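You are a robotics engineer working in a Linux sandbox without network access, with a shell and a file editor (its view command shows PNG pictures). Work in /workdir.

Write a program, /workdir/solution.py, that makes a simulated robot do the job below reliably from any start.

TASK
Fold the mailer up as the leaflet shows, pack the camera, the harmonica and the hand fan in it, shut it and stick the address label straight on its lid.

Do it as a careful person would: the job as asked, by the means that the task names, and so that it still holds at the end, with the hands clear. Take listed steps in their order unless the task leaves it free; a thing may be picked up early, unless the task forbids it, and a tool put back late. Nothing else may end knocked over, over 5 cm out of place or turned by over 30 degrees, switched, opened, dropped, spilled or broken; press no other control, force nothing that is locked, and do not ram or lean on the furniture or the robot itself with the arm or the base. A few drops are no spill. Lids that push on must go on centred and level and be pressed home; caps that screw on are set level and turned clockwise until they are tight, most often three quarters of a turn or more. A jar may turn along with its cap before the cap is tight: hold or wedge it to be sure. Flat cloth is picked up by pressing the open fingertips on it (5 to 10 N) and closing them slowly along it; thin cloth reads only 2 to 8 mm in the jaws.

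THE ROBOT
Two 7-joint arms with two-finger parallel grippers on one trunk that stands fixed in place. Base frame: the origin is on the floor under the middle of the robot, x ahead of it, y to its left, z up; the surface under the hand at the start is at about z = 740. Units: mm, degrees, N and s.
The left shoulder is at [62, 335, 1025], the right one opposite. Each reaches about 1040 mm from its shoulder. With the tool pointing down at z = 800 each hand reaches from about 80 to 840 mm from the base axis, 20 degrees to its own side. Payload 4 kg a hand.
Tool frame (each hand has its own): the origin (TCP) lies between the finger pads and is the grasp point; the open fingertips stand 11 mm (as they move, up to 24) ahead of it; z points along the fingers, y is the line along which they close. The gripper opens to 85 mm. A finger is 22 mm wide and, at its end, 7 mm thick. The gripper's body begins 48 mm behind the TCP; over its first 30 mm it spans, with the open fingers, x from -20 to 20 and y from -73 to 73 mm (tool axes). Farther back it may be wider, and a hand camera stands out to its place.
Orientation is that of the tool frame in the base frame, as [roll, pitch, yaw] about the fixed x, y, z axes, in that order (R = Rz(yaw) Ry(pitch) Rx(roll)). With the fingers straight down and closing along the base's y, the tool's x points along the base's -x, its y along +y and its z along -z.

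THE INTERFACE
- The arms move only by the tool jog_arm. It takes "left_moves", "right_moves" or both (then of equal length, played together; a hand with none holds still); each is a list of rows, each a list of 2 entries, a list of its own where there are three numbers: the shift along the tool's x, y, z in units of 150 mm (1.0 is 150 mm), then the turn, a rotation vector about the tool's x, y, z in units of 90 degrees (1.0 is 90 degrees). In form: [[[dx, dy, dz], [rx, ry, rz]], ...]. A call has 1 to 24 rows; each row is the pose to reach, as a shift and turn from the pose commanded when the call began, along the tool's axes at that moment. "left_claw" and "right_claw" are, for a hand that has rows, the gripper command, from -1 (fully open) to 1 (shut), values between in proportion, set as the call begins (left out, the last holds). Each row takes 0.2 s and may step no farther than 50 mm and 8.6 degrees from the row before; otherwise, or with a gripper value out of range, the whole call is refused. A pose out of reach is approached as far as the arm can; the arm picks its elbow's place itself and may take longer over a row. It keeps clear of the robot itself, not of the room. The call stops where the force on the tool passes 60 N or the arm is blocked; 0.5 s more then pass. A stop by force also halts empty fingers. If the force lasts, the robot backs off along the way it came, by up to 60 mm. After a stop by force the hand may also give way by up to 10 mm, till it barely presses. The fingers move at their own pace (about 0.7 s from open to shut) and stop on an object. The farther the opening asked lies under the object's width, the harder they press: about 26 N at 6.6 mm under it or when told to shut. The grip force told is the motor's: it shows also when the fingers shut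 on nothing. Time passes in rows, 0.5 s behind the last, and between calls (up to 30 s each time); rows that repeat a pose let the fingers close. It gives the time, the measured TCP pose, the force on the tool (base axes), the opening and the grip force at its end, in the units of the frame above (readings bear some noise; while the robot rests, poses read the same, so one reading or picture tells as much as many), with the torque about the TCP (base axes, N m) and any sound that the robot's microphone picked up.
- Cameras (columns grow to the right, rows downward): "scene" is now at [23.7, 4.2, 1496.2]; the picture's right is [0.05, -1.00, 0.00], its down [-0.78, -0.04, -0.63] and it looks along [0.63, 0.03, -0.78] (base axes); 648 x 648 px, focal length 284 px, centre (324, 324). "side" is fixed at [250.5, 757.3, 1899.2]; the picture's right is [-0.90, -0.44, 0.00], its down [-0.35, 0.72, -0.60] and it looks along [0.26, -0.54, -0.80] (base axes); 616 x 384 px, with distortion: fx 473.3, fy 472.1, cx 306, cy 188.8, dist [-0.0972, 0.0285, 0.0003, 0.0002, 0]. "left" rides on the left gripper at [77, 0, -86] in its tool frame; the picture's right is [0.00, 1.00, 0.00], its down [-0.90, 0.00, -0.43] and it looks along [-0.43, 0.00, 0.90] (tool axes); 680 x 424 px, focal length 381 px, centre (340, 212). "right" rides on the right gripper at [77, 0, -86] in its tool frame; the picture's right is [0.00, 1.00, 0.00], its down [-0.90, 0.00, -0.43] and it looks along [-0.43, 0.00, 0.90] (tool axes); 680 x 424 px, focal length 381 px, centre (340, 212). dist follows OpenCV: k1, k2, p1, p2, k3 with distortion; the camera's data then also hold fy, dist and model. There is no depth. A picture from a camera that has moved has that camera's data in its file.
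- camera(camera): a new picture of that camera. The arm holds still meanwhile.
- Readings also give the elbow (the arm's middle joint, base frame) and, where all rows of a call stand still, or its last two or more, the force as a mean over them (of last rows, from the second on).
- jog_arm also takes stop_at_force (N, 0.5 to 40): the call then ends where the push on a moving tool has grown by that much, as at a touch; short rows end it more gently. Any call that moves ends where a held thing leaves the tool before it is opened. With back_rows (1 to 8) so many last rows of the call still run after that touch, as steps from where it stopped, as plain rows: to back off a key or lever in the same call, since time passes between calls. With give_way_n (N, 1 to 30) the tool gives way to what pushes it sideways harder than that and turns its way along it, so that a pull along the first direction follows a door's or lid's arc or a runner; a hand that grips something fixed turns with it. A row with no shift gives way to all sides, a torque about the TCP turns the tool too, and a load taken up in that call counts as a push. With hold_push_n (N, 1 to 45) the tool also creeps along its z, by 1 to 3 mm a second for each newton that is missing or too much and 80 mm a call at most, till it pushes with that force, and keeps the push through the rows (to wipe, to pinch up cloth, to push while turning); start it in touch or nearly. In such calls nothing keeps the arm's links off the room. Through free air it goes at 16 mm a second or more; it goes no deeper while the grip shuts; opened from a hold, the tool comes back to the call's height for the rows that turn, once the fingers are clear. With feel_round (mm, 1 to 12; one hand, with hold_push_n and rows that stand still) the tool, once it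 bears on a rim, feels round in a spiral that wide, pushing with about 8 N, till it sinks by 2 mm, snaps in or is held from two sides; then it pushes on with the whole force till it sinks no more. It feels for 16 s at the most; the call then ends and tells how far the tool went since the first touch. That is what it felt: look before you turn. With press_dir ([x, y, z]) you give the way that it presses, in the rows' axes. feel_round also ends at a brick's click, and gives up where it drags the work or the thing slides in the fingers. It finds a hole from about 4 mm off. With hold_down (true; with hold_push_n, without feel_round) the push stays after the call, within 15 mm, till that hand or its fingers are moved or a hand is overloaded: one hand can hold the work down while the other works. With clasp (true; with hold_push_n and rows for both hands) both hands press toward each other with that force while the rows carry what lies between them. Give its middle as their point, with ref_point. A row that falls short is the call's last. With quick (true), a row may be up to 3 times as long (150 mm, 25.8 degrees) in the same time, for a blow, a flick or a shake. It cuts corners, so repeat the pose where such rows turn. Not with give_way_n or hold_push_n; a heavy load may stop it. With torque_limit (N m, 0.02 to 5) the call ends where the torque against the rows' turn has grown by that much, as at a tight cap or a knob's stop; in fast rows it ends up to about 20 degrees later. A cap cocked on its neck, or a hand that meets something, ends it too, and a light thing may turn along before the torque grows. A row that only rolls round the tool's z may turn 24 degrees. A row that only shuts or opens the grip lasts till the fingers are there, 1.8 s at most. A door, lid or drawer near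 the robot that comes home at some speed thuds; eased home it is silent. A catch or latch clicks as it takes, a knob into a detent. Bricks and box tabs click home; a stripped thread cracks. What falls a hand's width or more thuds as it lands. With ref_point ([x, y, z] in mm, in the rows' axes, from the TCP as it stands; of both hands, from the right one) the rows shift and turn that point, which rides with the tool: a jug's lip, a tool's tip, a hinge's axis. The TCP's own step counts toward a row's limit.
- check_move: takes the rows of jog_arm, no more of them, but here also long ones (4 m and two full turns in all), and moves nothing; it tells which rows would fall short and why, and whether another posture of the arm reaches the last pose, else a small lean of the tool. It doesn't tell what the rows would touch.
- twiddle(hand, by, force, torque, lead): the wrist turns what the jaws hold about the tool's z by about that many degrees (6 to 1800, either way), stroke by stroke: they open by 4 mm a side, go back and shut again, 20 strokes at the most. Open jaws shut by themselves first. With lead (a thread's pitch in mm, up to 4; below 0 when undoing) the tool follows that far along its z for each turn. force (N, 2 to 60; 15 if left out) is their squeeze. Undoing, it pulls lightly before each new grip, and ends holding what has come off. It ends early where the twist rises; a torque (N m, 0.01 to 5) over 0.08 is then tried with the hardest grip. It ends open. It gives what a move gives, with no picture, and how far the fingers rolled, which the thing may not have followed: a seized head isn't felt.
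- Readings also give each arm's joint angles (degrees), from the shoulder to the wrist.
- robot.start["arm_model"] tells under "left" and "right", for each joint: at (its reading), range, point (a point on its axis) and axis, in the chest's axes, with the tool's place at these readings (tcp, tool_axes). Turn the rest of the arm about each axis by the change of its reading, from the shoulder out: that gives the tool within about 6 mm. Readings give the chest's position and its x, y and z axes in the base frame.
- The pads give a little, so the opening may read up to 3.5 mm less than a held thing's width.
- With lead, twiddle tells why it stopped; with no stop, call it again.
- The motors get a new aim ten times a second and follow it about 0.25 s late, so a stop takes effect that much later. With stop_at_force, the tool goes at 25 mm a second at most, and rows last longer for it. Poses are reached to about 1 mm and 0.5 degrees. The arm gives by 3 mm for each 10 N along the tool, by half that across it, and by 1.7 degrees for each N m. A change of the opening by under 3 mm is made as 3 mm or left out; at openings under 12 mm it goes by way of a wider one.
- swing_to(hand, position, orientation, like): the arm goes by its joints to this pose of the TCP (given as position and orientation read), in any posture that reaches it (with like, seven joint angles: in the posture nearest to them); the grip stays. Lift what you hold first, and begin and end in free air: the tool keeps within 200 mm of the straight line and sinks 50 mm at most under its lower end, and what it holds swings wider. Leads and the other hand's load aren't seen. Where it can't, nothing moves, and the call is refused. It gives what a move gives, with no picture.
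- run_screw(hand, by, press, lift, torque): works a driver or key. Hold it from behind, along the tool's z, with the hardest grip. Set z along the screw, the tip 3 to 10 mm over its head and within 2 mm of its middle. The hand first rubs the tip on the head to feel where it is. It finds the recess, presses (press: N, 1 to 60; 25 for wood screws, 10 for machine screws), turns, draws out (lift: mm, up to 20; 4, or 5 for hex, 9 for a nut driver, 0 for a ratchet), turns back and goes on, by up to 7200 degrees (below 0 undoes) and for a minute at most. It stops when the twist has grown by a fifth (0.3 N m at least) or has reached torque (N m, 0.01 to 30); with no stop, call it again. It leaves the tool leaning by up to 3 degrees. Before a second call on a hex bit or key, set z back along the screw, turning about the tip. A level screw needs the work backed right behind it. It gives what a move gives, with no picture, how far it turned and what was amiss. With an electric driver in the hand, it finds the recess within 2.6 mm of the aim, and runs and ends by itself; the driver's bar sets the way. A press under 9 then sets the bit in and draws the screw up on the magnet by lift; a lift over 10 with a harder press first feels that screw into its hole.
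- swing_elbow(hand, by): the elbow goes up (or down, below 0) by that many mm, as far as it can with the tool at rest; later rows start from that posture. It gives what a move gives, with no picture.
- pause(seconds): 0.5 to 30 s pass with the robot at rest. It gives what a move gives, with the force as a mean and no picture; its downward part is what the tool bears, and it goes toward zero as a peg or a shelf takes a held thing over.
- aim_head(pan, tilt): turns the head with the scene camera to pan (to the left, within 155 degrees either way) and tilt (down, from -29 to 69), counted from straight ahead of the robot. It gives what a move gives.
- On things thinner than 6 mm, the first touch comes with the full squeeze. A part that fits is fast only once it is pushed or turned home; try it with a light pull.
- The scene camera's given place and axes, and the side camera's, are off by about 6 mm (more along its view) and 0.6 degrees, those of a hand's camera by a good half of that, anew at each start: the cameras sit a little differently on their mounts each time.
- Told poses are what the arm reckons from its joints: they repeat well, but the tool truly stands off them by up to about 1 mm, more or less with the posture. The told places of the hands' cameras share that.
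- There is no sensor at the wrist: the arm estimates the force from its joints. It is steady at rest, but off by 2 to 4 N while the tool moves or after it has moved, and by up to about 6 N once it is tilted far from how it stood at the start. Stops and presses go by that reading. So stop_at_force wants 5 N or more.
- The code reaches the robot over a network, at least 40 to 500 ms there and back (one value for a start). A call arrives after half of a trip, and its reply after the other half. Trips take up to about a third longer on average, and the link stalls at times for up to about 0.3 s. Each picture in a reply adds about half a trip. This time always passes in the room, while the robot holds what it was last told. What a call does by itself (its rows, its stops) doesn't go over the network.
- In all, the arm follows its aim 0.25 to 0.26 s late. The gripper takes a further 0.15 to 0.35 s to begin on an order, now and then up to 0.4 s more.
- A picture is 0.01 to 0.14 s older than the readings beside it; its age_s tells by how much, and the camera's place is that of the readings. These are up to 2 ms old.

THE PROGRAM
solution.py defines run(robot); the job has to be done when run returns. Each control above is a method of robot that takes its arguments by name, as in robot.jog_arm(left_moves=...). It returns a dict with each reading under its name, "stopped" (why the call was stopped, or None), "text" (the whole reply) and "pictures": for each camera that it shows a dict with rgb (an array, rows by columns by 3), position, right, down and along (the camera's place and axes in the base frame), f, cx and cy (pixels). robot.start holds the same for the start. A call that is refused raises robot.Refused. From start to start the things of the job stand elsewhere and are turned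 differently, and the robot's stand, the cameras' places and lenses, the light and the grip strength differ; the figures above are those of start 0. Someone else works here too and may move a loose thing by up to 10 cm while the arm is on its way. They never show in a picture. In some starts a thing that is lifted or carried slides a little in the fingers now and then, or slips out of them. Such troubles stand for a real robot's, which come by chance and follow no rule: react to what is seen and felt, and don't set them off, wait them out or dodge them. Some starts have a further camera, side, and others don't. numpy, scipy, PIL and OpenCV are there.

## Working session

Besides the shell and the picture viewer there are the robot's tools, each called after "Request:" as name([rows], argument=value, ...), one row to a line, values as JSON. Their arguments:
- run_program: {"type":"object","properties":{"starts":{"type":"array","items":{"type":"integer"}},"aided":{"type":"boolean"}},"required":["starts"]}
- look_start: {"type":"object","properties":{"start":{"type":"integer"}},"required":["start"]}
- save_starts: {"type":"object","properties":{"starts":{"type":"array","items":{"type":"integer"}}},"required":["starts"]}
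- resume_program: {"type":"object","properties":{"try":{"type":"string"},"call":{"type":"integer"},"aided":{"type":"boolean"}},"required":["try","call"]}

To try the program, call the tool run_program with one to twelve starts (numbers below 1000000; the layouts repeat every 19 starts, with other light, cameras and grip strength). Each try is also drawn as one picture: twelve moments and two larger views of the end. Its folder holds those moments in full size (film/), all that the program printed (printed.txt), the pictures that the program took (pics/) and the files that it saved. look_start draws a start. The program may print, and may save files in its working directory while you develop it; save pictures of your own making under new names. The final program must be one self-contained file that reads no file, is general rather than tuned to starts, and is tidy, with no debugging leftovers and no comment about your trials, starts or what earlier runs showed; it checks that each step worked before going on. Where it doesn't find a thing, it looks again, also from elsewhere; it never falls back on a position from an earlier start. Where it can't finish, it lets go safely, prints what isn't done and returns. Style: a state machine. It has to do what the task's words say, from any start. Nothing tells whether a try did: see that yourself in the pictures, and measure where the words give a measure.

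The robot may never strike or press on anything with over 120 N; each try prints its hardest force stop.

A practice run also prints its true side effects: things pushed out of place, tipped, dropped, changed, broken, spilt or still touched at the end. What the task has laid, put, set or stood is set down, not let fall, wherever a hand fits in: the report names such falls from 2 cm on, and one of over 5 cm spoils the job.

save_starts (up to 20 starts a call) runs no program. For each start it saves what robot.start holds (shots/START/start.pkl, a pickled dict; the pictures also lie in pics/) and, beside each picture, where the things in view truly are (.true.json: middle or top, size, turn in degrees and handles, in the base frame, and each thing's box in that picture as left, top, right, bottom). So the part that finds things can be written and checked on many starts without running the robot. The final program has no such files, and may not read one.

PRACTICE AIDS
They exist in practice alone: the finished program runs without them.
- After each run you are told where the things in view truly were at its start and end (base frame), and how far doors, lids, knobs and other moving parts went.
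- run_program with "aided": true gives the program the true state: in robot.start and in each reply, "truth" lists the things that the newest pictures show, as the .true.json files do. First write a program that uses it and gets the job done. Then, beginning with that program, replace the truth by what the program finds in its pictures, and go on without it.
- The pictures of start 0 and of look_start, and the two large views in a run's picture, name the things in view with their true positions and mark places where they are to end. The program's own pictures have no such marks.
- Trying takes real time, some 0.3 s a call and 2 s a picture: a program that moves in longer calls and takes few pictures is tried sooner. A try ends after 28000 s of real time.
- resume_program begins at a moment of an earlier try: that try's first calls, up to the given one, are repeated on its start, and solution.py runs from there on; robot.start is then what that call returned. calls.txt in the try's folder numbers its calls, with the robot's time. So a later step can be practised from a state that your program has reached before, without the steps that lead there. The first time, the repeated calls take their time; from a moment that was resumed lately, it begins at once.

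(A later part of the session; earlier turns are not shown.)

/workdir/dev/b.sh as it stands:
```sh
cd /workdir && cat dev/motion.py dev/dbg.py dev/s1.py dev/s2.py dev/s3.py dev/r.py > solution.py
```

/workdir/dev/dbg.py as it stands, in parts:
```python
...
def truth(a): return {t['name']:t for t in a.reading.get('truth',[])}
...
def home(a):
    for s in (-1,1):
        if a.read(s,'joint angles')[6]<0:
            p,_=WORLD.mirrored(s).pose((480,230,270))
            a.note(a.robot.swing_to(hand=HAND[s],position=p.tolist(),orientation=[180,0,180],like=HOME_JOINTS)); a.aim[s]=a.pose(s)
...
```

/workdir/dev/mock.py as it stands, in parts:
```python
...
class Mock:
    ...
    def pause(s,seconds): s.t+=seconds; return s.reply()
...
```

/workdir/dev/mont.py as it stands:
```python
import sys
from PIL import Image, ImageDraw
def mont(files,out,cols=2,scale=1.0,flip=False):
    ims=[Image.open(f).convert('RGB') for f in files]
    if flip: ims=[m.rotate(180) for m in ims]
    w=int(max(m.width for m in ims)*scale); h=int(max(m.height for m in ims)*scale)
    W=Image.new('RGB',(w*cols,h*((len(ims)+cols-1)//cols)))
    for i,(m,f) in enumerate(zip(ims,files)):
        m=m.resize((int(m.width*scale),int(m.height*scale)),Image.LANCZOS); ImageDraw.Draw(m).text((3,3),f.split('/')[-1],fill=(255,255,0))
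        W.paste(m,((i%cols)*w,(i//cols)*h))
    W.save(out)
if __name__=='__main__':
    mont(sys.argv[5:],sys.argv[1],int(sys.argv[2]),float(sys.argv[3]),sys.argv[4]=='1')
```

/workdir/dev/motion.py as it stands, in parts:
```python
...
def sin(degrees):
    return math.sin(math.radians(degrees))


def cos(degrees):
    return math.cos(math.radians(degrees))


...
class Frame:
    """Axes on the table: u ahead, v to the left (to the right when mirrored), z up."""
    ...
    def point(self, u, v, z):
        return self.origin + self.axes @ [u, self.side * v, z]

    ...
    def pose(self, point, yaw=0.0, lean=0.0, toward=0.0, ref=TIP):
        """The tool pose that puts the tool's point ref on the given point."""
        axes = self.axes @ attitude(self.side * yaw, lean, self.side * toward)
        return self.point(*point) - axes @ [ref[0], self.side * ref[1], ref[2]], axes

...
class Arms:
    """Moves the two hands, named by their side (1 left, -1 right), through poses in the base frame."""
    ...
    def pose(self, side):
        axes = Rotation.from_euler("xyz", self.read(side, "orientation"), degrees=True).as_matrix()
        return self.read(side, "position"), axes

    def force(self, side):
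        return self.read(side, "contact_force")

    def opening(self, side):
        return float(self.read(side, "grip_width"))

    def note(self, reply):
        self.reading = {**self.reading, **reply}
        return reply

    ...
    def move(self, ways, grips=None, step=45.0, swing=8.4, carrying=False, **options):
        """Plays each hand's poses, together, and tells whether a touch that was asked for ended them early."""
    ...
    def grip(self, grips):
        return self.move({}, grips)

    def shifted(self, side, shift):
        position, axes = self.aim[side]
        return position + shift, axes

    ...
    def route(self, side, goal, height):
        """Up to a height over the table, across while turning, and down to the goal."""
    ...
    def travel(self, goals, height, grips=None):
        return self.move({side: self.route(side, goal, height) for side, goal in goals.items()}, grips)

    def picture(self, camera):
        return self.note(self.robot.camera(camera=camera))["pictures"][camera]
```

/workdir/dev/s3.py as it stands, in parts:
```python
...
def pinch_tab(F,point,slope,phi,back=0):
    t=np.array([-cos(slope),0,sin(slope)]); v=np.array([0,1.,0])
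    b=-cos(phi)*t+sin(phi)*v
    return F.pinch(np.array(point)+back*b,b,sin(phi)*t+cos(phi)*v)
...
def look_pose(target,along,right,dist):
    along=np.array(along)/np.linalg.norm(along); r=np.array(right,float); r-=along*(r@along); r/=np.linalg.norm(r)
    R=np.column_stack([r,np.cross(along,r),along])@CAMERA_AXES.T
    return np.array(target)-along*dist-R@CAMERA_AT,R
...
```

Request:
run_program(starts=[18], aided=true)

```text
start 18: the program ran to its end; ended at 33 s after 22 calls; force stops 0; side effects: return label feed is still touched; picture: runs/053_start18/film.png
truly, at the start (base frame, mm): mailer middle [478.0, 45.0, 741.0], turned -92.0 degrees; camera middle [452.0, -350.0, 750.0], turned 123.0 degrees; mailer inside top [482.0, 45.0, 743.0], turned -92.0 degrees; harmonica middle [566.0, -276.0, 749.0], turned -61.0 degrees; hand fan middle [787.0, -295.0, 748.0], turned 117.0 degrees; address label middle [469.0, 398.0, 815.0], turned -85.0 degrees; mailer left wall top middle [485.0, 220.0, 741.0], turned to 0.0 degrees (shut 90.0, open 0.0); mailer left outer wall middle [484.0, 183.0, 741.0], turned to 0.0 degrees (shut 90.0, open 0.0); mailer left inner wall middle [487.0, 258.0, 741.0], turned to 0.0 degrees (shut 90.0, open 0.0); mailer right inner wall middle [470.0, -168.0, 741.0], turned to 0.0 degrees (shut 90.0, open 0.0); mailer left back ear middle [580.0, 170.0, 741.0], turned to 0.0 degrees (shut 90.0, open 0.0); mailer right wall top middle [471.0, -131.0, 741.0], turned to 0.0 degrees (shut 90.0, open 0.0); mailer left front ear middle [386.0, 177.0, 741.0], turned to -0.0 degrees (shut 90.0, open 0.0); label feeder middle [507.0, 401.0, 777.0], turned -85.0 degrees; mailer right outer wall middle [473.0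, -93.0, 741.0], turned to 0.0 degrees (shut 90.0, open 0.0); mailer back wall middle [577.0, 41.0, 741.0], turned to -0.0 degrees (shut 90.0, open 0.0)
truly, at the end (base frame, mm): mailer middle [478.0, 45.0, 741.0], turned -92.0 degrees; camera middle [452.0, -350.0, 750.0], turned 123.0 degrees; mailer inside top [482.0, 45.0, 743.0], turned -92.0 degrees; harmonica middle [566.0, -276.0, 749.0], turned -61.0 degrees; hand fan middle [787.0, -295.0, 748.0], turned 117.0 degrees; address label middle [469.0, 398.0, 815.0], turned -85.0 degrees; label feeder middle [507.0, 401.0, 777.0], turned -85.0 degrees; mailer left inner wall middle [487.0, 258.0, 741.0], turned to 0.0 degrees (shut 90.0, open 0.0); mailer left wall top middle [485.0, 220.0, 741.0], turned to 0.0 degrees (shut 90.0, open 0.0); mailer left outer wall middle [484.0, 183.0, 741.0], turned to 0.0 degrees (shut 90.0, open 0.0); mailer left back ear middle [580.0, 170.0, 741.0], turned to 0.0 degrees (shut 90.0, open 0.0); mailer left front ear middle [386.0, 177.0, 741.0], turned to -0.0 degrees (shut 90.0, open 0.0); mailer left lid wing middle [679.0, 155.0, 741.0], turned to 0.0 degrees (shut 90.0, open 0.0); mailer back wall middle [577.0, 41.0, 741.0], turned to -0.0 degrees (shut 90.0, open 0.0); mailer front wall middle [380.0, 49.0, 741.0], turned to 0.0 degrees (shut 90.0, open 0.0); mailer lid middle [673.0, 37.0, 741.0], turned to -0.0 degrees (shut 90.0, open 0.0)
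truly, parts that move: mailer left wall top turns from 90 (shut) to 0 (open) degrees: 0 at the start, 0 to 0 on the way, 0 at the end; mailer left outer wall turns from 90 (shut) to 0 (open) degrees: 0 at the start, 0 to 0 on the way, 0 at the end; mailer left inner wall turns from 90 (shut) to 0 (open) degrees: 0 at the start, 0 to 0 on the way, 0 at the end; mailer right inner wall turns from 90 (shut) to 0 (open) degrees: 0 at the start, 0 to 0 on the way, 0 at the end; mailer left back ear turns from 90 (shut) to 0 (open) degrees: 0 at the start, 0 to 0 on the way, 0 at the end; mailer right wall top turns from 90 (shut) to 0 (open) degrees: 0 at the start, 0 to 0 on the way, 0 at the end; mailer left front ear turns from 90 (shut) to 0 (open) degrees: -0 at the start, -0 to -0 on the way, -0 at the end; mailer right outer wall turns from 90 (shut) to 0 (open) degrees: 0 at the start, 0 to 0 on the way, 0 at the end
shut [([469.0, 398.0, 816.0], -85.0, 0, [814.0, 818.0]), ([507.0, 401.0, 777.0], -85.0, 0, [740.0, 815.0])] [-3.  4.  1.] [-0.  0.  2.] 0.4
held [([469.0, 398.0, 816.0], -85.0, 0, [814.0, 818.0]), ([507.0, 401.0, 777.0], -85.0, 0, [740.0, 815.0])] [-1.  4.  1.] [ -5. -12.  18.] 0.4
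(0, 40) [([471.0, 398.0, 825.0], -85.0, 0, [814.0, 835.0]), ([507.0, 401.0, 777.0], -85.0, 0, [740.0, 815.0])] [-5.  4. -1.] [ -5. -12.  18.] 0.4
(0, 70) [([471.0, 398.0, 829.0], -85.0, 0, [814.0, 844.0]), ([507.0, 401.0, 777.0], -85.0, 0, [740.0, 815.0])] [-5.  2. -0.] [ -5. -12.  18.] 0.4
(2, 70) [([471.0, 398.0, 829.0], -85.0, 0, [814.0, 844.0]), ([507.0, 401.0, 777.0], -85.0, 0, [740.0, 815.0])] [-3.  2. -4.] [ -5. -12.  19.] 0.4
(4, 70) [([471.0, 398.0, 829.0], -85.0, 0, [814.0, 844.0]), ([507.0, 401.0, 777.0], -85.0, 0, [740.0, 815.0])] [-3.  2. -7.] [ -5. -12.  19.] 0.4
(6, 70) [([471.0, 398.0, 829.0], -85.0, 0, [814.0, 844.0]), ([507.0, 401.0, 777.0], -85.0, 0, [740.0, 815.0])] [-3.  1. -6.] [ -5. -12.  19.] 0.4
(8, 70) [([471.0, 398.0, 829.0], -85.0, 0, [814.0, 844.0]), ([507.0, 401.0, 777.0], -85.0, 0, [740.0, 815.0])] [ 0.  2. -8.] [ -5. -12.  19.] 0.4
(10, 70) [([471.0, 398.0, 829.0], -85.0, 0, [814.0, 844.0]), ([507.0, 401.0, 777.0], -85.0, 0, [740.0, 815.0])] [-2.  2. -6.] [ -5. -12.  19.] 0.4
(13, 70) [([471.0, 398.0, 829.0], -85.0, 0, [814.0, 844.0]), ([507.0, 401.0, 777.0], -85.0, 0, [740.0, 815.0])] [  0.   3. -10.] [ -5. -12.  19.] 0.4
(16, 70) [([471.0, 398.0, 829.0], -85.0, 0, [814.0, 844.0]), ([507.0, 401.0, 777.0], -85.0, 0, [740.0, 815.0])] [ 1.  2. -9.] [ -5. -12.  18.] 0.4
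(20, 70) [([472.0, 398.0, 829.0], -85.0, 0, [814.0, 844.0]), ([507.0, 401.0, 777.0], -85.0, 0, [740.0, 815.0])] [ 0.  2. -9.] [ -5. -12.  18.] 0.4
(25, 70) [([469.0, 398.0, 829.0], -85.0, 0, [814.0, 844.0]), ([507.0, 401.0, 777.0], -85.0, 0, [740.0, 815.0])] [  2.   2. -14.] [ -5. -12.  19.] 0.4
(30, 70) [([470.0, 398.0, 831.0], -85.0, 1, [816.0, 845.0]), ([507.0, 401.0, 779.0], -85.0, 1, [740.0, 817.0])] [  6.   1. -21.] [ -4. -11.  19.] 0.4
(40, 70) [([469.0, 398.0, 815.0], -85.0, 0, [814.0, 816.0]), ([507.0, 401.0, 777.0], -85.0, 0, [740.0, 815.0])] [-1.  2. -1.] [-1. -4.  0.] 0.0
```

```bash
cd /workdir; cat > dev/r.py <<'P'
def run(robot):
    a=Arms(robot); home(a); D=Frame(469,398,5); phi=105
    def at(s,b,v=0,back=0): return pinch_tab(D,(-15-(18+s)*cos(b),10+v,75+(18+s)*sin(b)),b,phi,back)
    def L(tag):
        T=truth(a); t=T.get('address label',{}); f=T.get('label feeder',{}); print(tag,t.get('centre'),t.get('foot_top_z'),f.get('centre'),a.force(1).round(),a.opening(1),*[l for l in a.reading['text'].split('\n') if 'heard' in l])
    def regrip():
        a.move({1:[at(1,2)]},step=4); a.grip({1:22}); a.move({1:[at(1,2)]}); a.grip({1:0}); L('grip')
    a.travel({1:at(1,2,0,50)},130,{1:22}); a.move({1:[at(1,2)]},step=12); a.grip({1:0}); a.picture('left'); L('shut')
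    hold=lambda z:D.pose((68,-25,z),-20,50,-115)
    a.travel({-1:hold(100)},130,{-1:0}); a.move({-1:[hold(80),hold(58)]},step=4)
    a.note(robot.pause(seconds=5)); L('wait')
    for d in (3,6,10): a.move({1:[at(d,0)]},step=3); L(('fwd',d))
    regrip()
    for v in (4,8,-4,-8): a.move({1:[at(0,2,v)]},step=3); L(('side',v))
    regrip()
    for z in (-3,-6): a.move({1:[(at(1,-10)[0]+[0,0,z],at(1,0)[1])]},step=3); L(('down',z))
    regrip()
    for s,b in ((0,40),(0,80),(0,110),(0,130),(4,130),(8,130),(0,130),(0,150),(4,150),(8,150)):
        a.move({1:[at(s,b)]},step=3,swing=5); L((s,b))
    a.picture('left'); a.picture('right')
P
sh dev/b.sh;  python3 dev/mock.py 480,46,3 | grep '!!'
```

```text
   !! {'right wrist straight': 6}
   !! {'left ik [2 7]': 3}
   !! {'left ik [2 7]': 3}
   !! {'left ik [2 7]': 3}
   !! {'left ik [2 7]': 6, 'left body low': 6}
   !! {'left ik [2 7]': 8, 'left body low': 3}
   !! {'left ik [2 7]': 4, 'left body low': 6}
```

Request:
run_program(starts=[18], aided=true)

```text
start 18: the program ran to its end; ended at 63 s after 40 calls; force stops 0; side effects: return label is still touched; return label feed is still touched; picture: runs/054_start18/film.png
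truly, at the start (base frame, mm): mailer middle [478.0, 45.0, 741.0], turned -92.0 degrees; camera middle [452.0, -350.0, 750.0], turned 123.0 degrees; mailer inside top [482.0, 45.0, 743.0], turned -92.0 degrees; harmonica middle [566.0, -276.0, 749.0], turned -61.0 degrees; hand fan middle [787.0, -295.0, 748.0], turned 117.0 degrees; address label middle [469.0, 398.0, 815.0], turned -85.0 degrees; mailer left wall top middle [485.0, 220.0, 741.0], turned to 0.0 degrees (shut 90.0, open 0.0); mailer left outer wall middle [484.0, 183.0, 741.0], turned to 0.0 degrees (shut 90.0, open 0.0); mailer left inner wall middle [487.0, 258.0, 741.0], turned to 0.0 degrees (shut 90.0, open 0.0); mailer right inner wall middle [470.0, -168.0, 741.0], turned to 0.0 degrees (shut 90.0, open 0.0); mailer left back ear middle [580.0, 170.0, 741.0], turned to 0.0 degrees (shut 90.0, open 0.0); mailer right wall top middle [471.0, -131.0, 741.0], turned to 0.0 degrees (shut 90.0, open 0.0); mailer left front ear middle [386.0, 177.0, 741.0], turned to -0.0 degrees (shut 90.0, open 0.0); label feeder middle [507.0, 401.0, 777.0], turned -85.0 degrees; mailer right outer wall middle [473.0, -93.0, 741.0], turned to 0.0 degrees (shut 90.0, open 0.0); mailer back wall middle [577.0, 41.0, 741.0], turned to -0.0 degrees (shut 90.0, open 0.0)
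truly, at the end (base frame, mm): mailer middle [478.0, 45.0, 741.0], turned -92.0 degrees; camera middle [452.0, -350.0, 750.0], turned 123.0 degrees; mailer inside top [482.0, 45.0, 743.0], turned -92.0 degrees; harmonica middle [566.0, -276.0, 749.0], turned -61.0 degrees; hand fan middle [787.0, -295.0, 748.0], turned 117.0 degrees; address label middle [473.0, 399.0, 831.0], turned -84.0 degrees; label feeder middle [507.0, 402.0, 777.0], turned -85.0 degrees; mailer left inner wall middle [487.0, 258.0, 741.0], turned to 0.0 degrees (shut 90.0, open 0.0); mailer left wall top middle [485.0, 220.0, 741.0], turned to 0.0 degrees (shut 90.0, open 0.0); mailer left outer wall middle [484.0, 183.0, 741.0], turned to 0.0 degrees (shut 90.0, open 0.0); mailer left back ear middle [580.0, 170.0, 741.0], turned to 0.0 degrees (shut 90.0, open 0.0); mailer left front ear middle [386.0, 177.0, 741.0], turned to -0.0 degrees (shut 90.0, open 0.0); mailer left lid wing middle [679.0, 155.0, 741.0], turned to 0.0 degrees (shut 90.0, open 0.0); mailer back wall middle [577.0, 41.0, 741.0], turned to -0.0 degrees (shut 90.0, open 0.0); mailer front wall middle [380.0, 49.0, 741.0], turned to 0.0 degrees (shut 90.0, open 0.0); mailer lid middle [673.0, 37.0, 741.0], turned to -0.0 degrees (shut 90.0, open 0.0)
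truly, parts that move: mailer left wall top turns from 90 (shut) to 0 (open) degrees: 0 at the start, 0 to 0 on the way, 0 at the end; mailer left outer wall turns from 90 (shut) to 0 (open) degrees: 0 at the start, 0 to 0 on the way, 0 at the end; mailer left inner wall turns from 90 (shut) to 0 (open) degrees: 0 at the start, 0 to 0 on the way, 0 at the end; mailer right inner wall turns from 90 (shut) to 0 (open) degrees: 0 at the start, 0 to 0 on the way, 0 at the end; mailer left back ear turns from 90 (shut) to 0 (open) degrees: 0 at the start, 0 to 0 on the way, 0 at the end; mailer right wall top turns from 90 (shut) to 0 (open) degrees: 0 at the start, 0 to 0 on the way, 0 at the end; mailer left front ear turns from 90 (shut) to 0 (open) degrees: -0 at the start, -0 to -0 on the way, -0 at the end; mailer right outer wall turns from 90 (shut) to 0 (open) degrees: 0 at the start, 0 to 0 on the way, 0 at the end
shut [469.0, 398.0, 816.0] [814.0, 817.0] [507.0, 401.0, 777.0] [-5.  4. -1.] 0.4
wait [469.0, 398.0, 816.0] [814.0, 817.0] [507.0, 401.0, 777.0] [-1.  5. -2.] 0.4
('fwd', 3) [469.0, 398.0, 815.0] [814.0, 816.0] [507.0, 401.0, 777.0] [ 5.  4. -0.] 0.4
('fwd', 6) [469.0, 398.0, 815.0] [814.0, 816.0] [507.0, 401.0, 777.0] [11.  5. -1.] 0.4
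('fwd', 10) [469.0, 398.0, 815.0] [814.0, 816.0] [507.0, 401.0, 777.0] [22.  2. -0.] 0.4
grip [469.0, 398.0, 816.0] [814.0, 817.0] [507.0, 401.0, 777.0] [-3.  4.  2.] 0.4
('side', 4) [469.0, 398.0, 816.0] [814.0, 817.0] [507.0, 401.0, 777.0] [-3. -4.  2.] 0.4
('side', 8) [469.0, 398.0, 816.0] [814.0, 817.0] [507.0, 401.0, 777.0] [ -1. -10.   3.] 0.4
('side', -4) [469.0, 398.0, 816.0] [814.0, 817.0] [507.0, 401.0, 777.0] [-5.  8.  2.] 0.4
('side', -8) [469.0, 398.0, 816.0] [814.0, 817.0] [507.0, 401.0, 777.0] [-10.  14.   2.] 0.4
grip [469.0, 398.0, 815.0] [814.0, 817.0] [507.0, 401.0, 777.0] [-1.  1.  2.] 0.4
('down', -3) [469.0, 398.0, 815.0] [814.0, 816.0] [507.0, 401.0, 777.0] [ 1.  1. 15.] 0.4
('down', -6) [469.0, 398.0, 815.0] [814.0, 816.0] [507.0, 401.0, 777.0] [ 0.  2. 15.] 0.4
grip [469.0, 398.0, 816.0] [814.0, 818.0] [507.0, 401.0, 777.0] [-1.  2.  0.] 0.4
(0, 40) [472.0, 398.0, 825.0] [814.0, 836.0] [507.0, 402.0, 778.0] [ -4.   5. -13.] 0.4
(0, 80) [472.0, 398.0, 830.0] [814.0, 846.0] [507.0, 402.0, 777.0] [-8.  3. -6.] 0.4
(0, 110) [472.0, 398.0, 829.0] [814.0, 844.0] [507.0, 402.0, 777.0] [-0. -0.  1.] 0.4
(0, 130) [472.0, 398.0, 827.0] [814.0, 840.0] [507.0, 402.0, 777.0] [-1.  0. -0.] 0.4
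(4, 130) [472.0, 399.0, 827.0] [814.0, 840.0] [507.0, 402.0, 778.0] [-5.  1. -7.] 0.8
(8, 130) [474.0, 399.0, 830.0] [817.0, 843.0] [508.0, 402.0, 779.0] [ -7.   2. -15.] 0.4
(0, 130) [472.0, 399.0, 827.0] [814.0, 840.0] [507.0, 402.0, 777.0] [ 1.  2. -6.] 0.4
(0, 150) [472.0, 398.0, 830.0] [815.0, 846.0] [507.0, 402.0, 777.0] [ 0.  4. 19.] 0.4
(4, 150) [473.0, 399.0, 831.0] [815.0, 846.0] [507.0, 402.0, 777.0] [-8.  3. 17.] 0.4
(8, 150) [473.0, 399.0, 831.0] [815.0, 846.0] [507.0, 402.0, 777.0] [-14.   4.  13.] 0.4
```

```bash
cd /workdir; for r in 049 050 051 052 053 054; do echo $r; grep -o '"stopped": "[^"]*"' runs/${r}_start18/log.jsonl; done; python3 - <<'P'
import json
for l in open('runs/054_start18/log.jsonl'):
    r=json.loads(l)
    if 't' in r and 15<r['t']<42: print(r['t'],r['left_grip_width'],r['left_gripper_force'],r['left_moment'],[(t['foot_top_z']) for t in r.get('truth',[]) if t['name']=='address label'])
P
```

```text
049
050
051
"stopped": "stopped in row 4 (left hand): the held thing left the tool; the commanded pose is now the measured one"
052
053
"stopped": "stopped in row 1 (left hand): the held thing left the tool; the commanded pose is now the measured one"
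054
16.0 0.4 21.7 [-0.34, 0.01, 0.44] [[814.0, 817.0]]
21.7 0.4 21.9 [-0.33, 0.01, 0.49] [[814.0, 817.0]]
22.5 0.4 21.7 [-0.3, 0.03, 0.19] [[814.0, 816.0]]
23.4 0.4 21.5 [-0.36, -0.07, 0.33] [[814.0, 816.0]]
24.5 0.4 21.3 [-0.14, -0.05, 0.65] [[814.0, 816.0]]
25.8 0.4 21.8 [-0.1, 0.07, 0.51] [[814.0, 817.0]]
27.8 22.0 0.0 [0.0, 0.1, 0.23] [[814.0, 816.0]]
28.7 22.0 0.1 [0.0, 0.1, 0.23] [[814.0, 816.0]]
30.0 0.4 21.3 [-0.14, 0.0, 0.02] [[814.0, 817.0]]
31.1 0.4 21.4 [-0.13, -0.01, 0.32] [[814.0, 817.0]]
32.1 0.4 21.6 [-0.12, -0.02, 0.26] [[814.0, 817.0]]
33.6 0.4 21.4 [-0.14, 0.0, -0.08] [[814.0, 817.0]]
34.7 0.4 21.8 [-0.15, -0.01, -0.07] [[814.0, 817.0]]
36.0 0.4 21.6 [-0.11, 0.05, 0.41] [[814.0, 817.0]]
37.3 22.0 0.0 [0.01, 0.24, 0.2] [[814.0, 816.0]]
38.1 22.0 0.1 [0.01, 0.24, 0.19] [[814.0, 816.0]]
39.6 0.4 21.3 [-0.09, 0.1, -0.12] [[814.0, 817.0]]
40.9 0.4 21.6 [-0.21, -0.36, 0.04] [[814.0, 816.0]]
41.8 0.4 22.0 [-0.22, -0.37, 0.03] [[814.0, 816.0]]
```

```bash
cd /workdir; python3 dev/mont.py v/m.png 2 1.0 0 $(ls runs/054_start18/pics/*left.png | tail -2) $(ls runs/054_start18/pics/*right.png | tail -1) $(ls runs/053_start18/pics/*left.png | tail -2 | head -1)
```

```text
(no output)
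```

View /workdir/v/m.png

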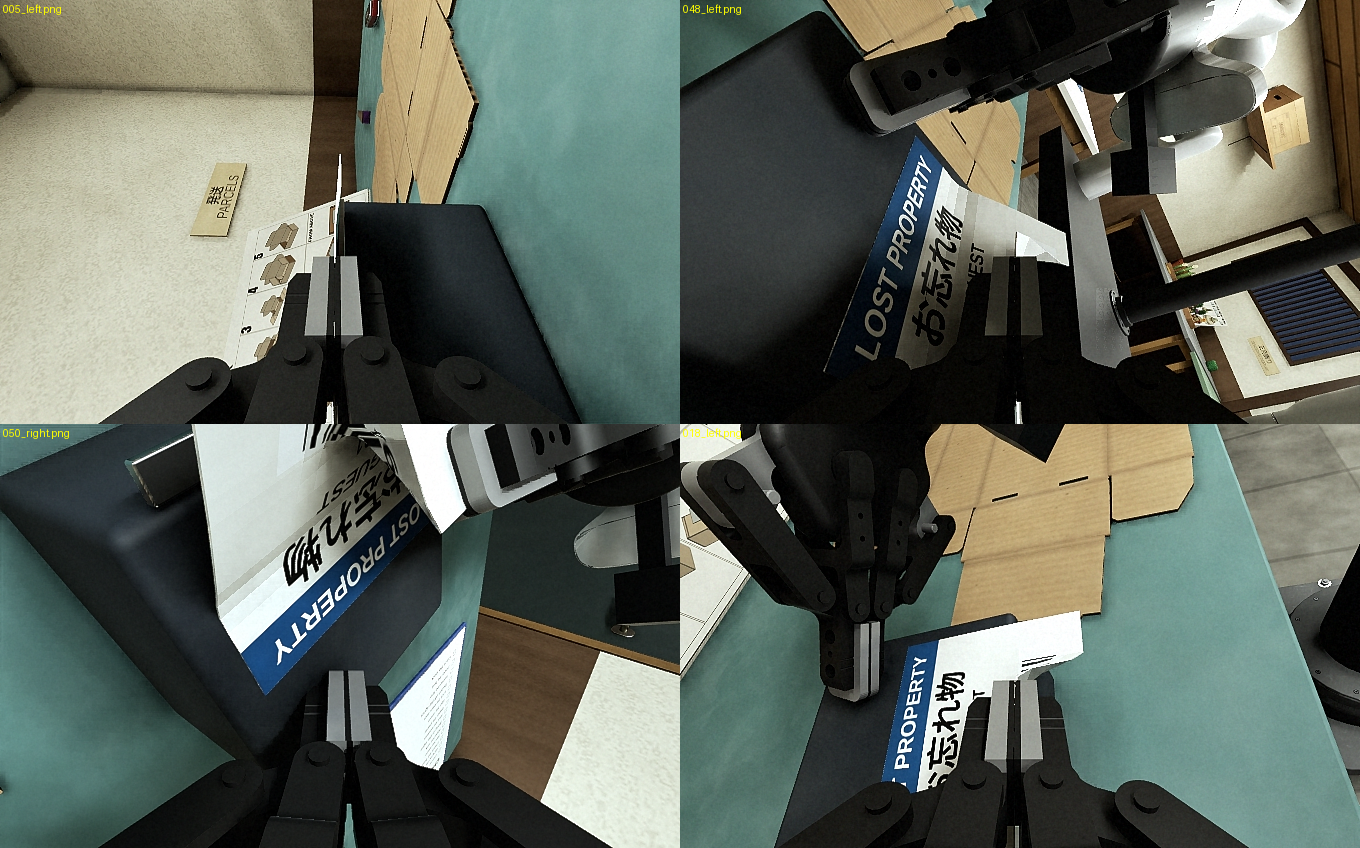

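```bash
cd /workdir; cat > dev/r.py <<'P'
def run(robot):
    a=Arms(robot); home(a); D=Frame(469,398,5); phi=100
    def at(s,b,v=0,back=0): return pinch_tab(D,(-15-(22+s)*cos(b),24+v,75+(22+s)*sin(b)),b,phi,back)
    def L(tag):
        T=truth(a); t=T.get('address label',{}); f=T.get('label feeder',{}); print(tag,t.get('centre'),t.get('foot_top_z'),f.get('centre'),a.force(1).round(),a.opening(1),*[l for l in a.reading['text'].split('\n') if 'heard' in l])
    a.travel({1:at(0,2,0,50)},130,{1:22}); a.move({1:[at(0,2)]},step=12); a.grip({1:0}); a.picture('left'); L('shut')
    a.move({1:[at(0,b) for b in range(10,91,10)]}); L(90)
    for B in (90,105,120,130,140):
        a.move({1:[at(0,b) for b in range(90,B+1,5)]}); L(B)
        a.move({1:[at(0,b) for b in range(B,89,-5)]+[at(3,90)]}); L('probe')
    a.picture('left'); a.picture('right')
P
sh dev/b.sh;  python3 dev/mock.py 480,46,3 | grep '!!'
```

```text
(no output)
```

Request:
run_program(starts=[18], aided=true)

```text
start 18: the program ran to its end; ended at 33 s after 17 calls; force stops 0; side effects: return label is still touched; picture: runs/055_start18/film.png
truly, at the start (base frame, mm): mailer middle [478.0, 45.0, 741.0], turned -92.0 degrees; camera middle [452.0, -350.0, 750.0], turned 123.0 degrees; mailer inside top [482.0, 45.0, 743.0], turned -92.0 degrees; harmonica middle [566.0, -276.0, 749.0], turned -61.0 degrees; hand fan middle [787.0, -295.0, 748.0], turned 117.0 degrees; address label middle [469.0, 398.0, 815.0], turned -85.0 degrees; mailer left wall top middle [485.0, 220.0, 741.0], turned to 0.0 degrees (shut 90.0, open 0.0); mailer left outer wall middle [484.0, 183.0, 741.0], turned to 0.0 degrees (shut 90.0, open 0.0); mailer left inner wall middle [487.0, 258.0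, 741.0], turned to 0.0 degrees (shut 90.0, open 0.0); mailer right inner wall middle [470.0, -168.0, 741.0], turned to 0.0 degrees (shut 90.0, open 0.0); mailer left back ear middle [580.0, 170.0, 741.0], turned to 0.0 degrees (shut 90.0, open 0.0); mailer right wall top middle [471.0, -131.0, 741.0], turned to 0.0 degrees (shut 90.0, open 0.0); mailer left front ear middle [386.0, 177.0, 741.0], turned to -0.0 degrees (shut 90.0, open 0.0); label feeder middle [507.0, 401.0, 777.0], turned -85.0 degrees; mailer right outer wall middle [473.0, -93.0, 741.0], turned to 0.0 degrees (shut 90.0, open 0.0); mailer back wall middle [577.0, 41.0, 741.0], turned to -0.0 degrees (shut 90.0, open 0.0)
truly, at the end (base frame, mm): mailer middle [478.0, 45.0, 741.0], turned -92.0 degrees; camera middle [452.0, -350.0, 750.0], turned 123.0 degrees; mailer inside top [482.0, 45.0, 743.0], turned -92.0 degrees; harmonica middle [566.0, -276.0, 749.0], turned -61.0 degrees; hand fan middle [787.0, -295.0, 748.0], turned 117.0 degrees; address label middle [470.0, 398.0, 831.0], turned -85.0 degrees; label feeder middle [507.0, 401.0, 777.0], turned -85.0 degrees; mailer left inner wall middle [487.0, 258.0, 741.0], turned to 0.0 degrees (shut 90.0, open 0.0); mailer left wall top middle [485.0, 220.0, 741.0], turned to 0.0 degrees (shut 90.0, open 0.0); mailer left outer wall middle [484.0, 183.0, 741.0], turned to 0.0 degrees (shut 90.0, open 0.0); mailer left front ear middle [386.0, 177.0, 741.0], turned to -0.0 degrees (shut 90.0, open 0.0); mailer right inner wall middle [470.0, -168.0, 741.0], turned to 0.0 degrees (shut 90.0, open 0.0); mailer right wall top middle [471.0, -131.0, 741.0], turned to 0.0 degrees (shut 90.0, open 0.0); mailer left back ear middle [580.0, 170.0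, 741.0], turned to 0.0 degrees (shut 90.0, open 0.0); mailer right outer wall middle [473.0, -93.0, 741.0], turned to 0.0 degrees (shut 90.0, open 0.0); mailer right back ear middle [570.0, -88.0, 741.0], turned to 0.0 degrees (shut 90.0, open 0.0)
truly, parts that move: mailer left wall top turns from 90 (shut) to 0 (open) degrees: 0 at the start, 0 to 0 on the way, 0 at the end; mailer left outer wall turns from 90 (shut) to 0 (open) degrees: 0 at the start, 0 to 0 on the way, 0 at the end; mailer left inner wall turns from 90 (shut) to 0 (open) degrees: 0 at the start, 0 to 0 on the way, 0 at the end; mailer right inner wall turns from 90 (shut) to 0 (open) degrees: 0 at the start, 0 to 0 on the way, 0 at the end; mailer left back ear turns from 90 (shut) to 0 (open) degrees: 0 at the start, 0 to 0 on the way, 0 at the end; mailer right wall top turns from 90 (shut) to 0 (open) degrees: 0 at the start, 0 to 0 on the way, 0 at the end; mailer left front ear turns from 90 (shut) to 0 (open) degrees: -0 at the start, -0 to -0 on the way, -0 at the end; mailer right outer wall turns from 90 (shut) to 0 (open) degrees: 0 at the start, 0 to 0 on the way, 0 at the end
shut [469.0, 398.0, 816.0] [814.0, 817.0] [507.0, 401.0, 777.0] [-4.  3. -1.] 0.4
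90 [470.0, 398.0, 830.0] [814.0, 846.0] [507.0, 401.0, 777.0] [-6.  2.  1.] 0.4
90 [470.0, 398.0, 830.0] [814.0, 846.0] [507.0, 401.0, 777.0] [-6.  2.  0.] 0.4
probe [470.0, 398.0, 832.0] [814.0, 849.0] [507.0, 401.0, 777.0] [-4.  1. -1.] 0.4
105 [470.0, 398.0, 830.0] [815.0, 845.0] [507.0, 401.0, 777.0] [-4.  0.  3.] 0.4
probe [470.0, 398.0, 831.0] [815.0, 847.0] [507.0, 401.0, 777.0] [-2.  1. -3.] 0.4
120 [470.0, 398.0, 828.0] [815.0, 842.0] [507.0, 401.0, 777.0] [-3.  2.  4.] 0.4
probe [470.0, 398.0, 831.0] [815.0, 847.0] [507.0, 401.0, 777.0] [-3.  3. -3.] 0.4
130 [470.0, 398.0, 827.0] [815.0, 839.0] [507.0, 401.0, 777.0] [-2.  2.  3.] 0.4
probe [470.0, 398.0, 830.0] [815.0, 846.0] [507.0, 401.0, 777.0] [-1.  1. -3.] 0.4
140 [470.0, 398.0, 825.0] [815.0, 835.0] [507.0, 401.0, 777.0] [-2.  2.  4.] 0.4
probe [470.0, 398.0, 831.0] [815.0, 846.0] [507.0, 401.0, 777.0] [-2.  1. -4.] 0.4
```

```bash
cd /workdir; cat > dev/r.py <<'P'
def run(robot):
    a=Arms(robot); home(a); T=truth(a); t=T['address label']; D=Frame(t['centre'][0],t['centre'][1],t['yaw']+90); phi=100
    def at(m,b,back=0,up=0): return pinch_tab(D,(15-30*cos(m)-22*cos(b),24,75+30*sin(m)+22*sin(b)+up),b,phi,back)
    def L(tag):
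        T=truth(a); t=T.get('address label',{}); f=T.get('label feeder',{}); print(tag,t.get('centre'),t.get('foot_top_z'),f.get('centre'),a.force(1).round(),a.opening(1),*[l for l in a.reading['text'].split('\n') if 'heard' in l])
    a.travel({1:at(0,2,50)},130,{1:22}); a.move({1:[at(0,2)]},step=12); a.grip({1:0}); a.picture('left'); L('shut')
    a.move({1:[at(0,b) for b in range(10,91,10)]}); L(90)
    for m in (5,10,20,35,50,65,80,90):
        a.move({1:[at(m,90)]},step=3); L(m)
        if a.force(1)[2]<-8: break
    else:
        a.picture('left')
        for up in (2,4,7,10,15,25,40):
            a.move({1:[at(90,90,0,up)]},step=3); L(('up',up))
            if a.force(1)[2]<-8: break
    a.picture('left')
P
sh dev/b.sh
```

```text
(no output)
```

Request:
run_program(starts=[18], aided=true)

```text
start 18: the program ran to its end; ended at 29 s after 22 calls; force stops 0; side effects: return label is still touched; picture: runs/056_start18/film.png
truly, at the start (base frame, mm): mailer middle [478.0, 45.0, 741.0], turned -92.0 degrees; camera middle [452.0, -350.0, 750.0], turned 123.0 degrees; mailer inside top [482.0, 45.0, 743.0], turned -92.0 degrees; harmonica middle [566.0, -276.0, 749.0], turned -61.0 degrees; hand fan middle [787.0, -295.0, 748.0], turned 117.0 degrees; address label middle [469.0, 398.0, 815.0], turned -85.0 degrees; mailer left wall top middle [485.0, 220.0, 741.0], turned to 0.0 degrees (shut 90.0, open 0.0); mailer left outer wall middle [484.0, 183.0, 741.0], turned to 0.0 degrees (shut 90.0, open 0.0); mailer left inner wall middle [487.0, 258.0, 741.0], turned to 0.0 degrees (shut 90.0, open 0.0); mailer right inner wall middle [470.0, -168.0, 741.0], turned to 0.0 degrees (shut 90.0, open 0.0); mailer left back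 ear middle [580.0, 170.0, 741.0], turned to 0.0 degrees (shut 90.0, open 0.0); mailer right wall top middle [471.0, -131.0, 741.0], turned to 0.0 degrees (shut 90.0, open 0.0); mailer left front ear middle [386.0, 177.0, 741.0], turned to -0.0 degrees (shut 90.0, open 0.0); label feeder middle [507.0, 401.0, 777.0], turned -85.0 degrees; mailer right outer wall middle [473.0, -93.0, 741.0], turned to 0.0 degrees (shut 90.0, open 0.0); mailer back wall middle [577.0, 41.0, 741.0], turned to -0.0 degrees (shut 90.0, open 0.0)
truly, at the end (base frame, mm): mailer middle [478.0, 45.0, 741.0], turned -92.0 degrees; camera middle [452.0, -350.0, 750.0], turned 123.0 degrees; mailer inside top [482.0, 45.0, 743.0], turned -92.0 degrees; harmonica middle [566.0, -276.0, 749.0], turned -61.0 degrees; hand fan middle [787.0, -295.0, 748.0], turned 117.0 degrees; address label middle [489.0, 401.0, 864.0], turned -84.0 degrees; label feeder middle [507.0, 401.0, 777.0], turned -85.0 degrees; mailer left inner wall middle [487.0, 258.0, 741.0], turned to 0.0 degrees (shut 90.0, open 0.0); mailer left wall top middle [485.0, 220.0, 741.0], turned to 0.0 degrees (shut 90.0, open 0.0); mailer right inner wall middle [470.0, -168.0, 741.0], turned to 0.0 degrees (shut 90.0, open 0.0); mailer left outer wall middle [484.0, 183.0, 741.0], turned to 0.0 degrees (shut 90.0, open 0.0); mailer right wall top middle [471.0, -131.0, 741.0], turned to 0.0 degrees (shut 90.0, open 0.0); mailer left front ear middle [386.0, 177.0, 741.0], turned to -0.0 degrees (shut 90.0, open 0.0); mailer right outer wall middle [473.0, -93.0, 741.0], turned to 0.0 degrees (shut 90.0, open 0.0); mailer left back ear middle [580.0, 170.0, 741.0], turned to 0.0 degrees (shut 90.0, open 0.0); mailer right back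 ear middle [570.0, -88.0, 741.0], turned to 0.0 degrees (shut 90.0, open 0.0)
truly, parts that move: mailer left wall top turns from 90 (shut) to 0 (open) degrees: 0 at the start, 0 to 0 on the way, 0 at the end; mailer left outer wall turns from 90 (shut) to 0 (open) degrees: 0 at the start, 0 to 0 on the way, 0 at the end; mailer left inner wall turns from 90 (shut) to 0 (open) degrees: 0 at the start, 0 to 0 on the way, 0 at the end; mailer right inner wall turns from 90 (shut) to 0 (open) degrees: 0 at the start, 0 to 0 on the way, 0 at the end; mailer left back ear turns from 90 (shut) to 0 (open) degrees: 0 at the start, 0 to 0 on the way, 0 at the end; mailer right wall top turns from 90 (shut) to 0 (open) degrees: 0 at the start, 0 to 0 on the way, 0 at the end; mailer left front ear turns from 90 (shut) to 0 (open) degrees: -0 at the start, -0 to -0 on the way, -0 at the end; mailer right outer wall turns from 90 (shut) to 0 (open) degrees: 0 at the start, 0 to 0 on the way, 0 at the end
shut [469.0, 398.0, 815.0] [814.0, 817.0] [507.0, 401.0, 777.0] [-4.  4. -1.] 0.4
90 [470.0, 398.0, 830.0] [814.0, 846.0] [507.0, 401.0, 777.0] [-6.  2.  2.] 0.4
5 [470.0, 398.0, 831.0] [814.0, 848.0] [507.0, 401.0, 777.0] [-3.  1. -3.] 0.4
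10 [470.0, 398.0, 832.0] [814.0, 850.0] [507.0, 401.0, 777.0] [-5.  1. -4.] 0.4
20 [470.0, 398.0, 835.0] [814.0, 855.0] [507.0, 401.0, 777.0] [-7.  1. -3.] 0.4
35 [477.0, 399.0, 838.0] [815.0, 861.0] [507.0, 401.0, 777.0] [-3.  1.  0.] 0.4
50 [482.0, 399.0, 841.0] [815.0, 866.0] [507.0, 401.0, 777.0] [-3.  2. -1.] 0.4
65 [488.0, 399.0, 843.0] [815.0, 871.0] [507.0, 401.0, 777.0] [-3.  3. -2.] 0.4
80 [496.0, 400.0, 844.0] [815.0, 873.0] [507.0, 401.0, 777.0] [-3.  2. -1.] 0.4
90 [501.0, 401.0, 844.0] [815.0, 873.0] [507.0, 401.0, 777.0] [-4.  2.  0.] 0.4
('up', 2) [501.0, 401.0, 845.0] [815.0, 875.0] [507.0, 401.0, 777.0] [-4.  1. -1.] 0.4
('up', 4) [501.0, 401.0, 846.0] [815.0, 877.0] [507.0, 401.0, 777.0] [-3.  2. -1.] 0.4
('up', 7) [500.0, 401.0, 848.0] [815.0, 880.0] [507.0, 401.0, 777.0] [-3.  3. -2.] 0.4
('up', 10) [500.0, 401.0, 849.0] [815.0, 883.0] [507.0, 401.0, 777.0] [-3.  4. -2.] 0.4
('up', 15) [500.0, 401.0, 851.0] [815.0, 888.0] [507.0, 401.0, 777.0] [-3.  4. -2.] 0.4
('up', 25) [498.0, 401.0, 857.0] [815.0, 898.0] [507.0, 401.0, 777.0] [-3.  2. -1.] 0.4
('up', 40) [490.0, 401.0, 864.0] [815.0, 913.0] [507.0, 401.0, 777.0] [-2.  2. -1.] 0.4
```

```bash
cd /workdir; tail -3 runs/056_start18/calls.txt; cat > dev/r.py <<'P'
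def run(robot):
    a=Arms(robot); D=Frame(469,398,5); phi=100
    def L(tag):
        T=truth(a); t=T.get('address label',{}); f=T.get('label feeder',{}); print(tag,t.get('centre'),t.get('foot_top_z'),t.get('tilt'),t.get('size'),f.get('centre'),a.force(1).round(),a.opening(1),*[l for l in a.reading['text'].split('\n') if 'heard' in l])
    a.move({-1:a.route(-1,look_pose(D.point(15,0,120),D.axes@[0.15,1,-.35],D.axes@[1,0,0],230),200)}); a.picture('right'); L('0')
    for up in (4,4,4,4,10,20):
        a.move({1:[a.shifted(1,[0,0,up])]},step=3); L(up)
        if a.force(1)[2]<-8: break
    a.picture('right')
    for b in (60,30,0):
        a.move({1:[pinch_tab(D,(-10,24,200),b,phi)]}); a.picture('right'); L(b)
P
sh dev/b.sh; python3 dev/mock.py 480,46,3 | grep '!!'
```

```text
20 27.4 s jog_arm
21 29.1 s jog_arm
22 29.3 s camera
   !! {'right wrist straight': 0, 'hands': 5}
```

Request:
resume_program(try="056_start18", call=21, aided=true)

```text
start 18: the program crashed; ended at 34 s after 1 calls; force stops 0; side effects: return label is still touched; left camera is still touched; picture: runs/057_start18/film.png
truly, at the start (base frame, mm): mailer middle [478.0, 45.0, 741.0], turned -92.0 degrees; camera middle [452.0, -350.0, 750.0], turned 123.0 degrees; mailer inside top [482.0, 45.0, 743.0], turned -92.0 degrees; harmonica middle [566.0, -276.0, 749.0], turned -61.0 degrees; hand fan middle [787.0, -295.0, 748.0], turned 117.0 degrees; address label middle [469.0, 398.0, 815.0], turned -85.0 degrees; mailer left wall top middle [485.0, 220.0, 741.0], turned to 0.0 degrees (shut 90.0, open 0.0); mailer left outer wall middle [484.0, 183.0, 741.0], turned to 0.0 degrees (shut 90.0, open 0.0); mailer left inner wall middle [487.0, 258.0, 741.0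], turned to 0.0 degrees (shut 90.0, open 0.0); mailer right inner wall middle [470.0, -168.0, 741.0], turned to 0.0 degrees (shut 90.0, open 0.0); mailer left back ear middle [580.0, 170.0, 741.0], turned to 0.0 degrees (shut 90.0, open 0.0); mailer right wall top middle [471.0, -131.0, 741.0], turned to 0.0 degrees (shut 90.0, open 0.0); mailer left front ear middle [386.0, 177.0, 741.0], turned to -0.0 degrees (shut 90.0, open 0.0); label feeder middle [507.0, 401.0, 777.0], turned -85.0 degrees; mailer right outer wall middle [473.0, -93.0, 741.0], turned to 0.0 degrees (shut 90.0, open 0.0); mailer back wall middle [577.0, 41.0, 741.0], turned to -0.0 degrees (shut 90.0, open 0.0)
truly, at the end (base frame, mm): mailer middle [478.0, 45.0, 741.0], turned -92.0 degrees; camera middle [451.0, -349.0, 750.0], turned 124.0 degrees; mailer inside top [482.0, 45.0, 743.0], turned -92.0 degrees; harmonica middle [566.0, -276.0, 749.0], turned -61.0 degrees; hand fan middle [787.0, -295.0, 748.0], turned 117.0 degrees; address label middle [483.0, 400.0, 864.0], turned -89.0 degrees; label feeder middle [507.0, 401.0, 777.0], turned -85.0 degrees; mailer left inner wall middle [487.0, 258.0, 741.0], turned to 0.0 degrees (shut 90.0, open 0.0); mailer left wall top middle [485.0, 220.0, 741.0], turned to 0.0 degrees (shut 90.0, open 0.0); mailer left outer wall middle [484.0, 183.0, 741.0], turned to 0.0 degrees (shut 90.0, open 0.0); mailer left front ear middle [386.0, 177.0, 741.0], turned to -0.0 degrees (shut 90.0, open 0.0); mailer left back ear middle [580.0, 170.0, 741.0], turned to 0.0 degrees (shut 90.0, open 0.0); mailer left lid wing middle [679.0, 155.0, 741.0], turned to 0.0 degrees (shut 90.0, open 0.0); mailer front wall middle [380.0, 49.0, 741.0], turned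 to 0.0 degrees (shut 90.0, open 0.0); mailer back wall middle [577.0, 41.0, 741.0], turned to -0.0 degrees (shut 90.0, open 0.0); mailer lid middle [673.0, 37.0, 741.0], turned to -0.0 degrees (shut 90.0, open 0.0)
truly, parts that move: mailer left wall top turns from 90 (shut) to 0 (open) degrees: 0 at the start, 0 to 0 on the way, 0 at the end; mailer left outer wall turns from 90 (shut) to 0 (open) degrees: 0 at the start, 0 to 0 on the way, 0 at the end; mailer left inner wall turns from 90 (shut) to 0 (open) degrees: 0 at the start, 0 to 0 on the way, 0 at the end; mailer right inner wall turns from 90 (shut) to 0 (open) degrees: 0 at the start, 0 to 0 on the way, 0 at the end; mailer left back ear turns from 90 (shut) to 0 (open) degrees: 0 at the start, 0 to 0 on the way, 0 at the end; mailer right wall top turns from 90 (shut) to 0 (open) degrees: 0 at the start, 0 to 0 on the way, 0 at the end; mailer left front ear turns from 90 (shut) to 0 (open) degrees: -0 at the start, -0 to -0 on the way, -0 at the end; mailer right outer wall turns from 90 (shut) to 0 (open) degrees: 0 at the start, 0 to 0 on the way, 0 at the end
Traceback (most recent call last):
  File "solution.py", line 497, in run
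    a.move({-1:a.route(-1,look_pose(D.point(15,0,120),D.axes@[0.15,1,-.35],D.axes@[1,0,0],230),200)}); a.picture('right'); L('0')
    ~~~~~~^^^^^^^^^^^^^^^^^^^^^^^^^^^^^^^^^^^^^^^^^^^^^^^^^^^^^^^^^^^^^^^^^^^^^^^^^^^^^^^^^^^^^^^^^^^
  File "solution.py", line 176, in move
    raise Trouble(stopped)
<run_path>.Trouble: stopped in row 20 (right hand): the arm was blocked (upper arm on something outside); the commanded pose is now the measured one
```

```bash
cd /workdir; python3 dev/mont.py v/m.png 3 .8 0 $(ls runs/057_start18/pics/*right.png | tail -5) $(ls runs/056_start18/pics/*left.png | tail -2|head -1)
```

```text
ls: cannot access 'runs/057_start18/pics/*right.png': No such file or directory
```

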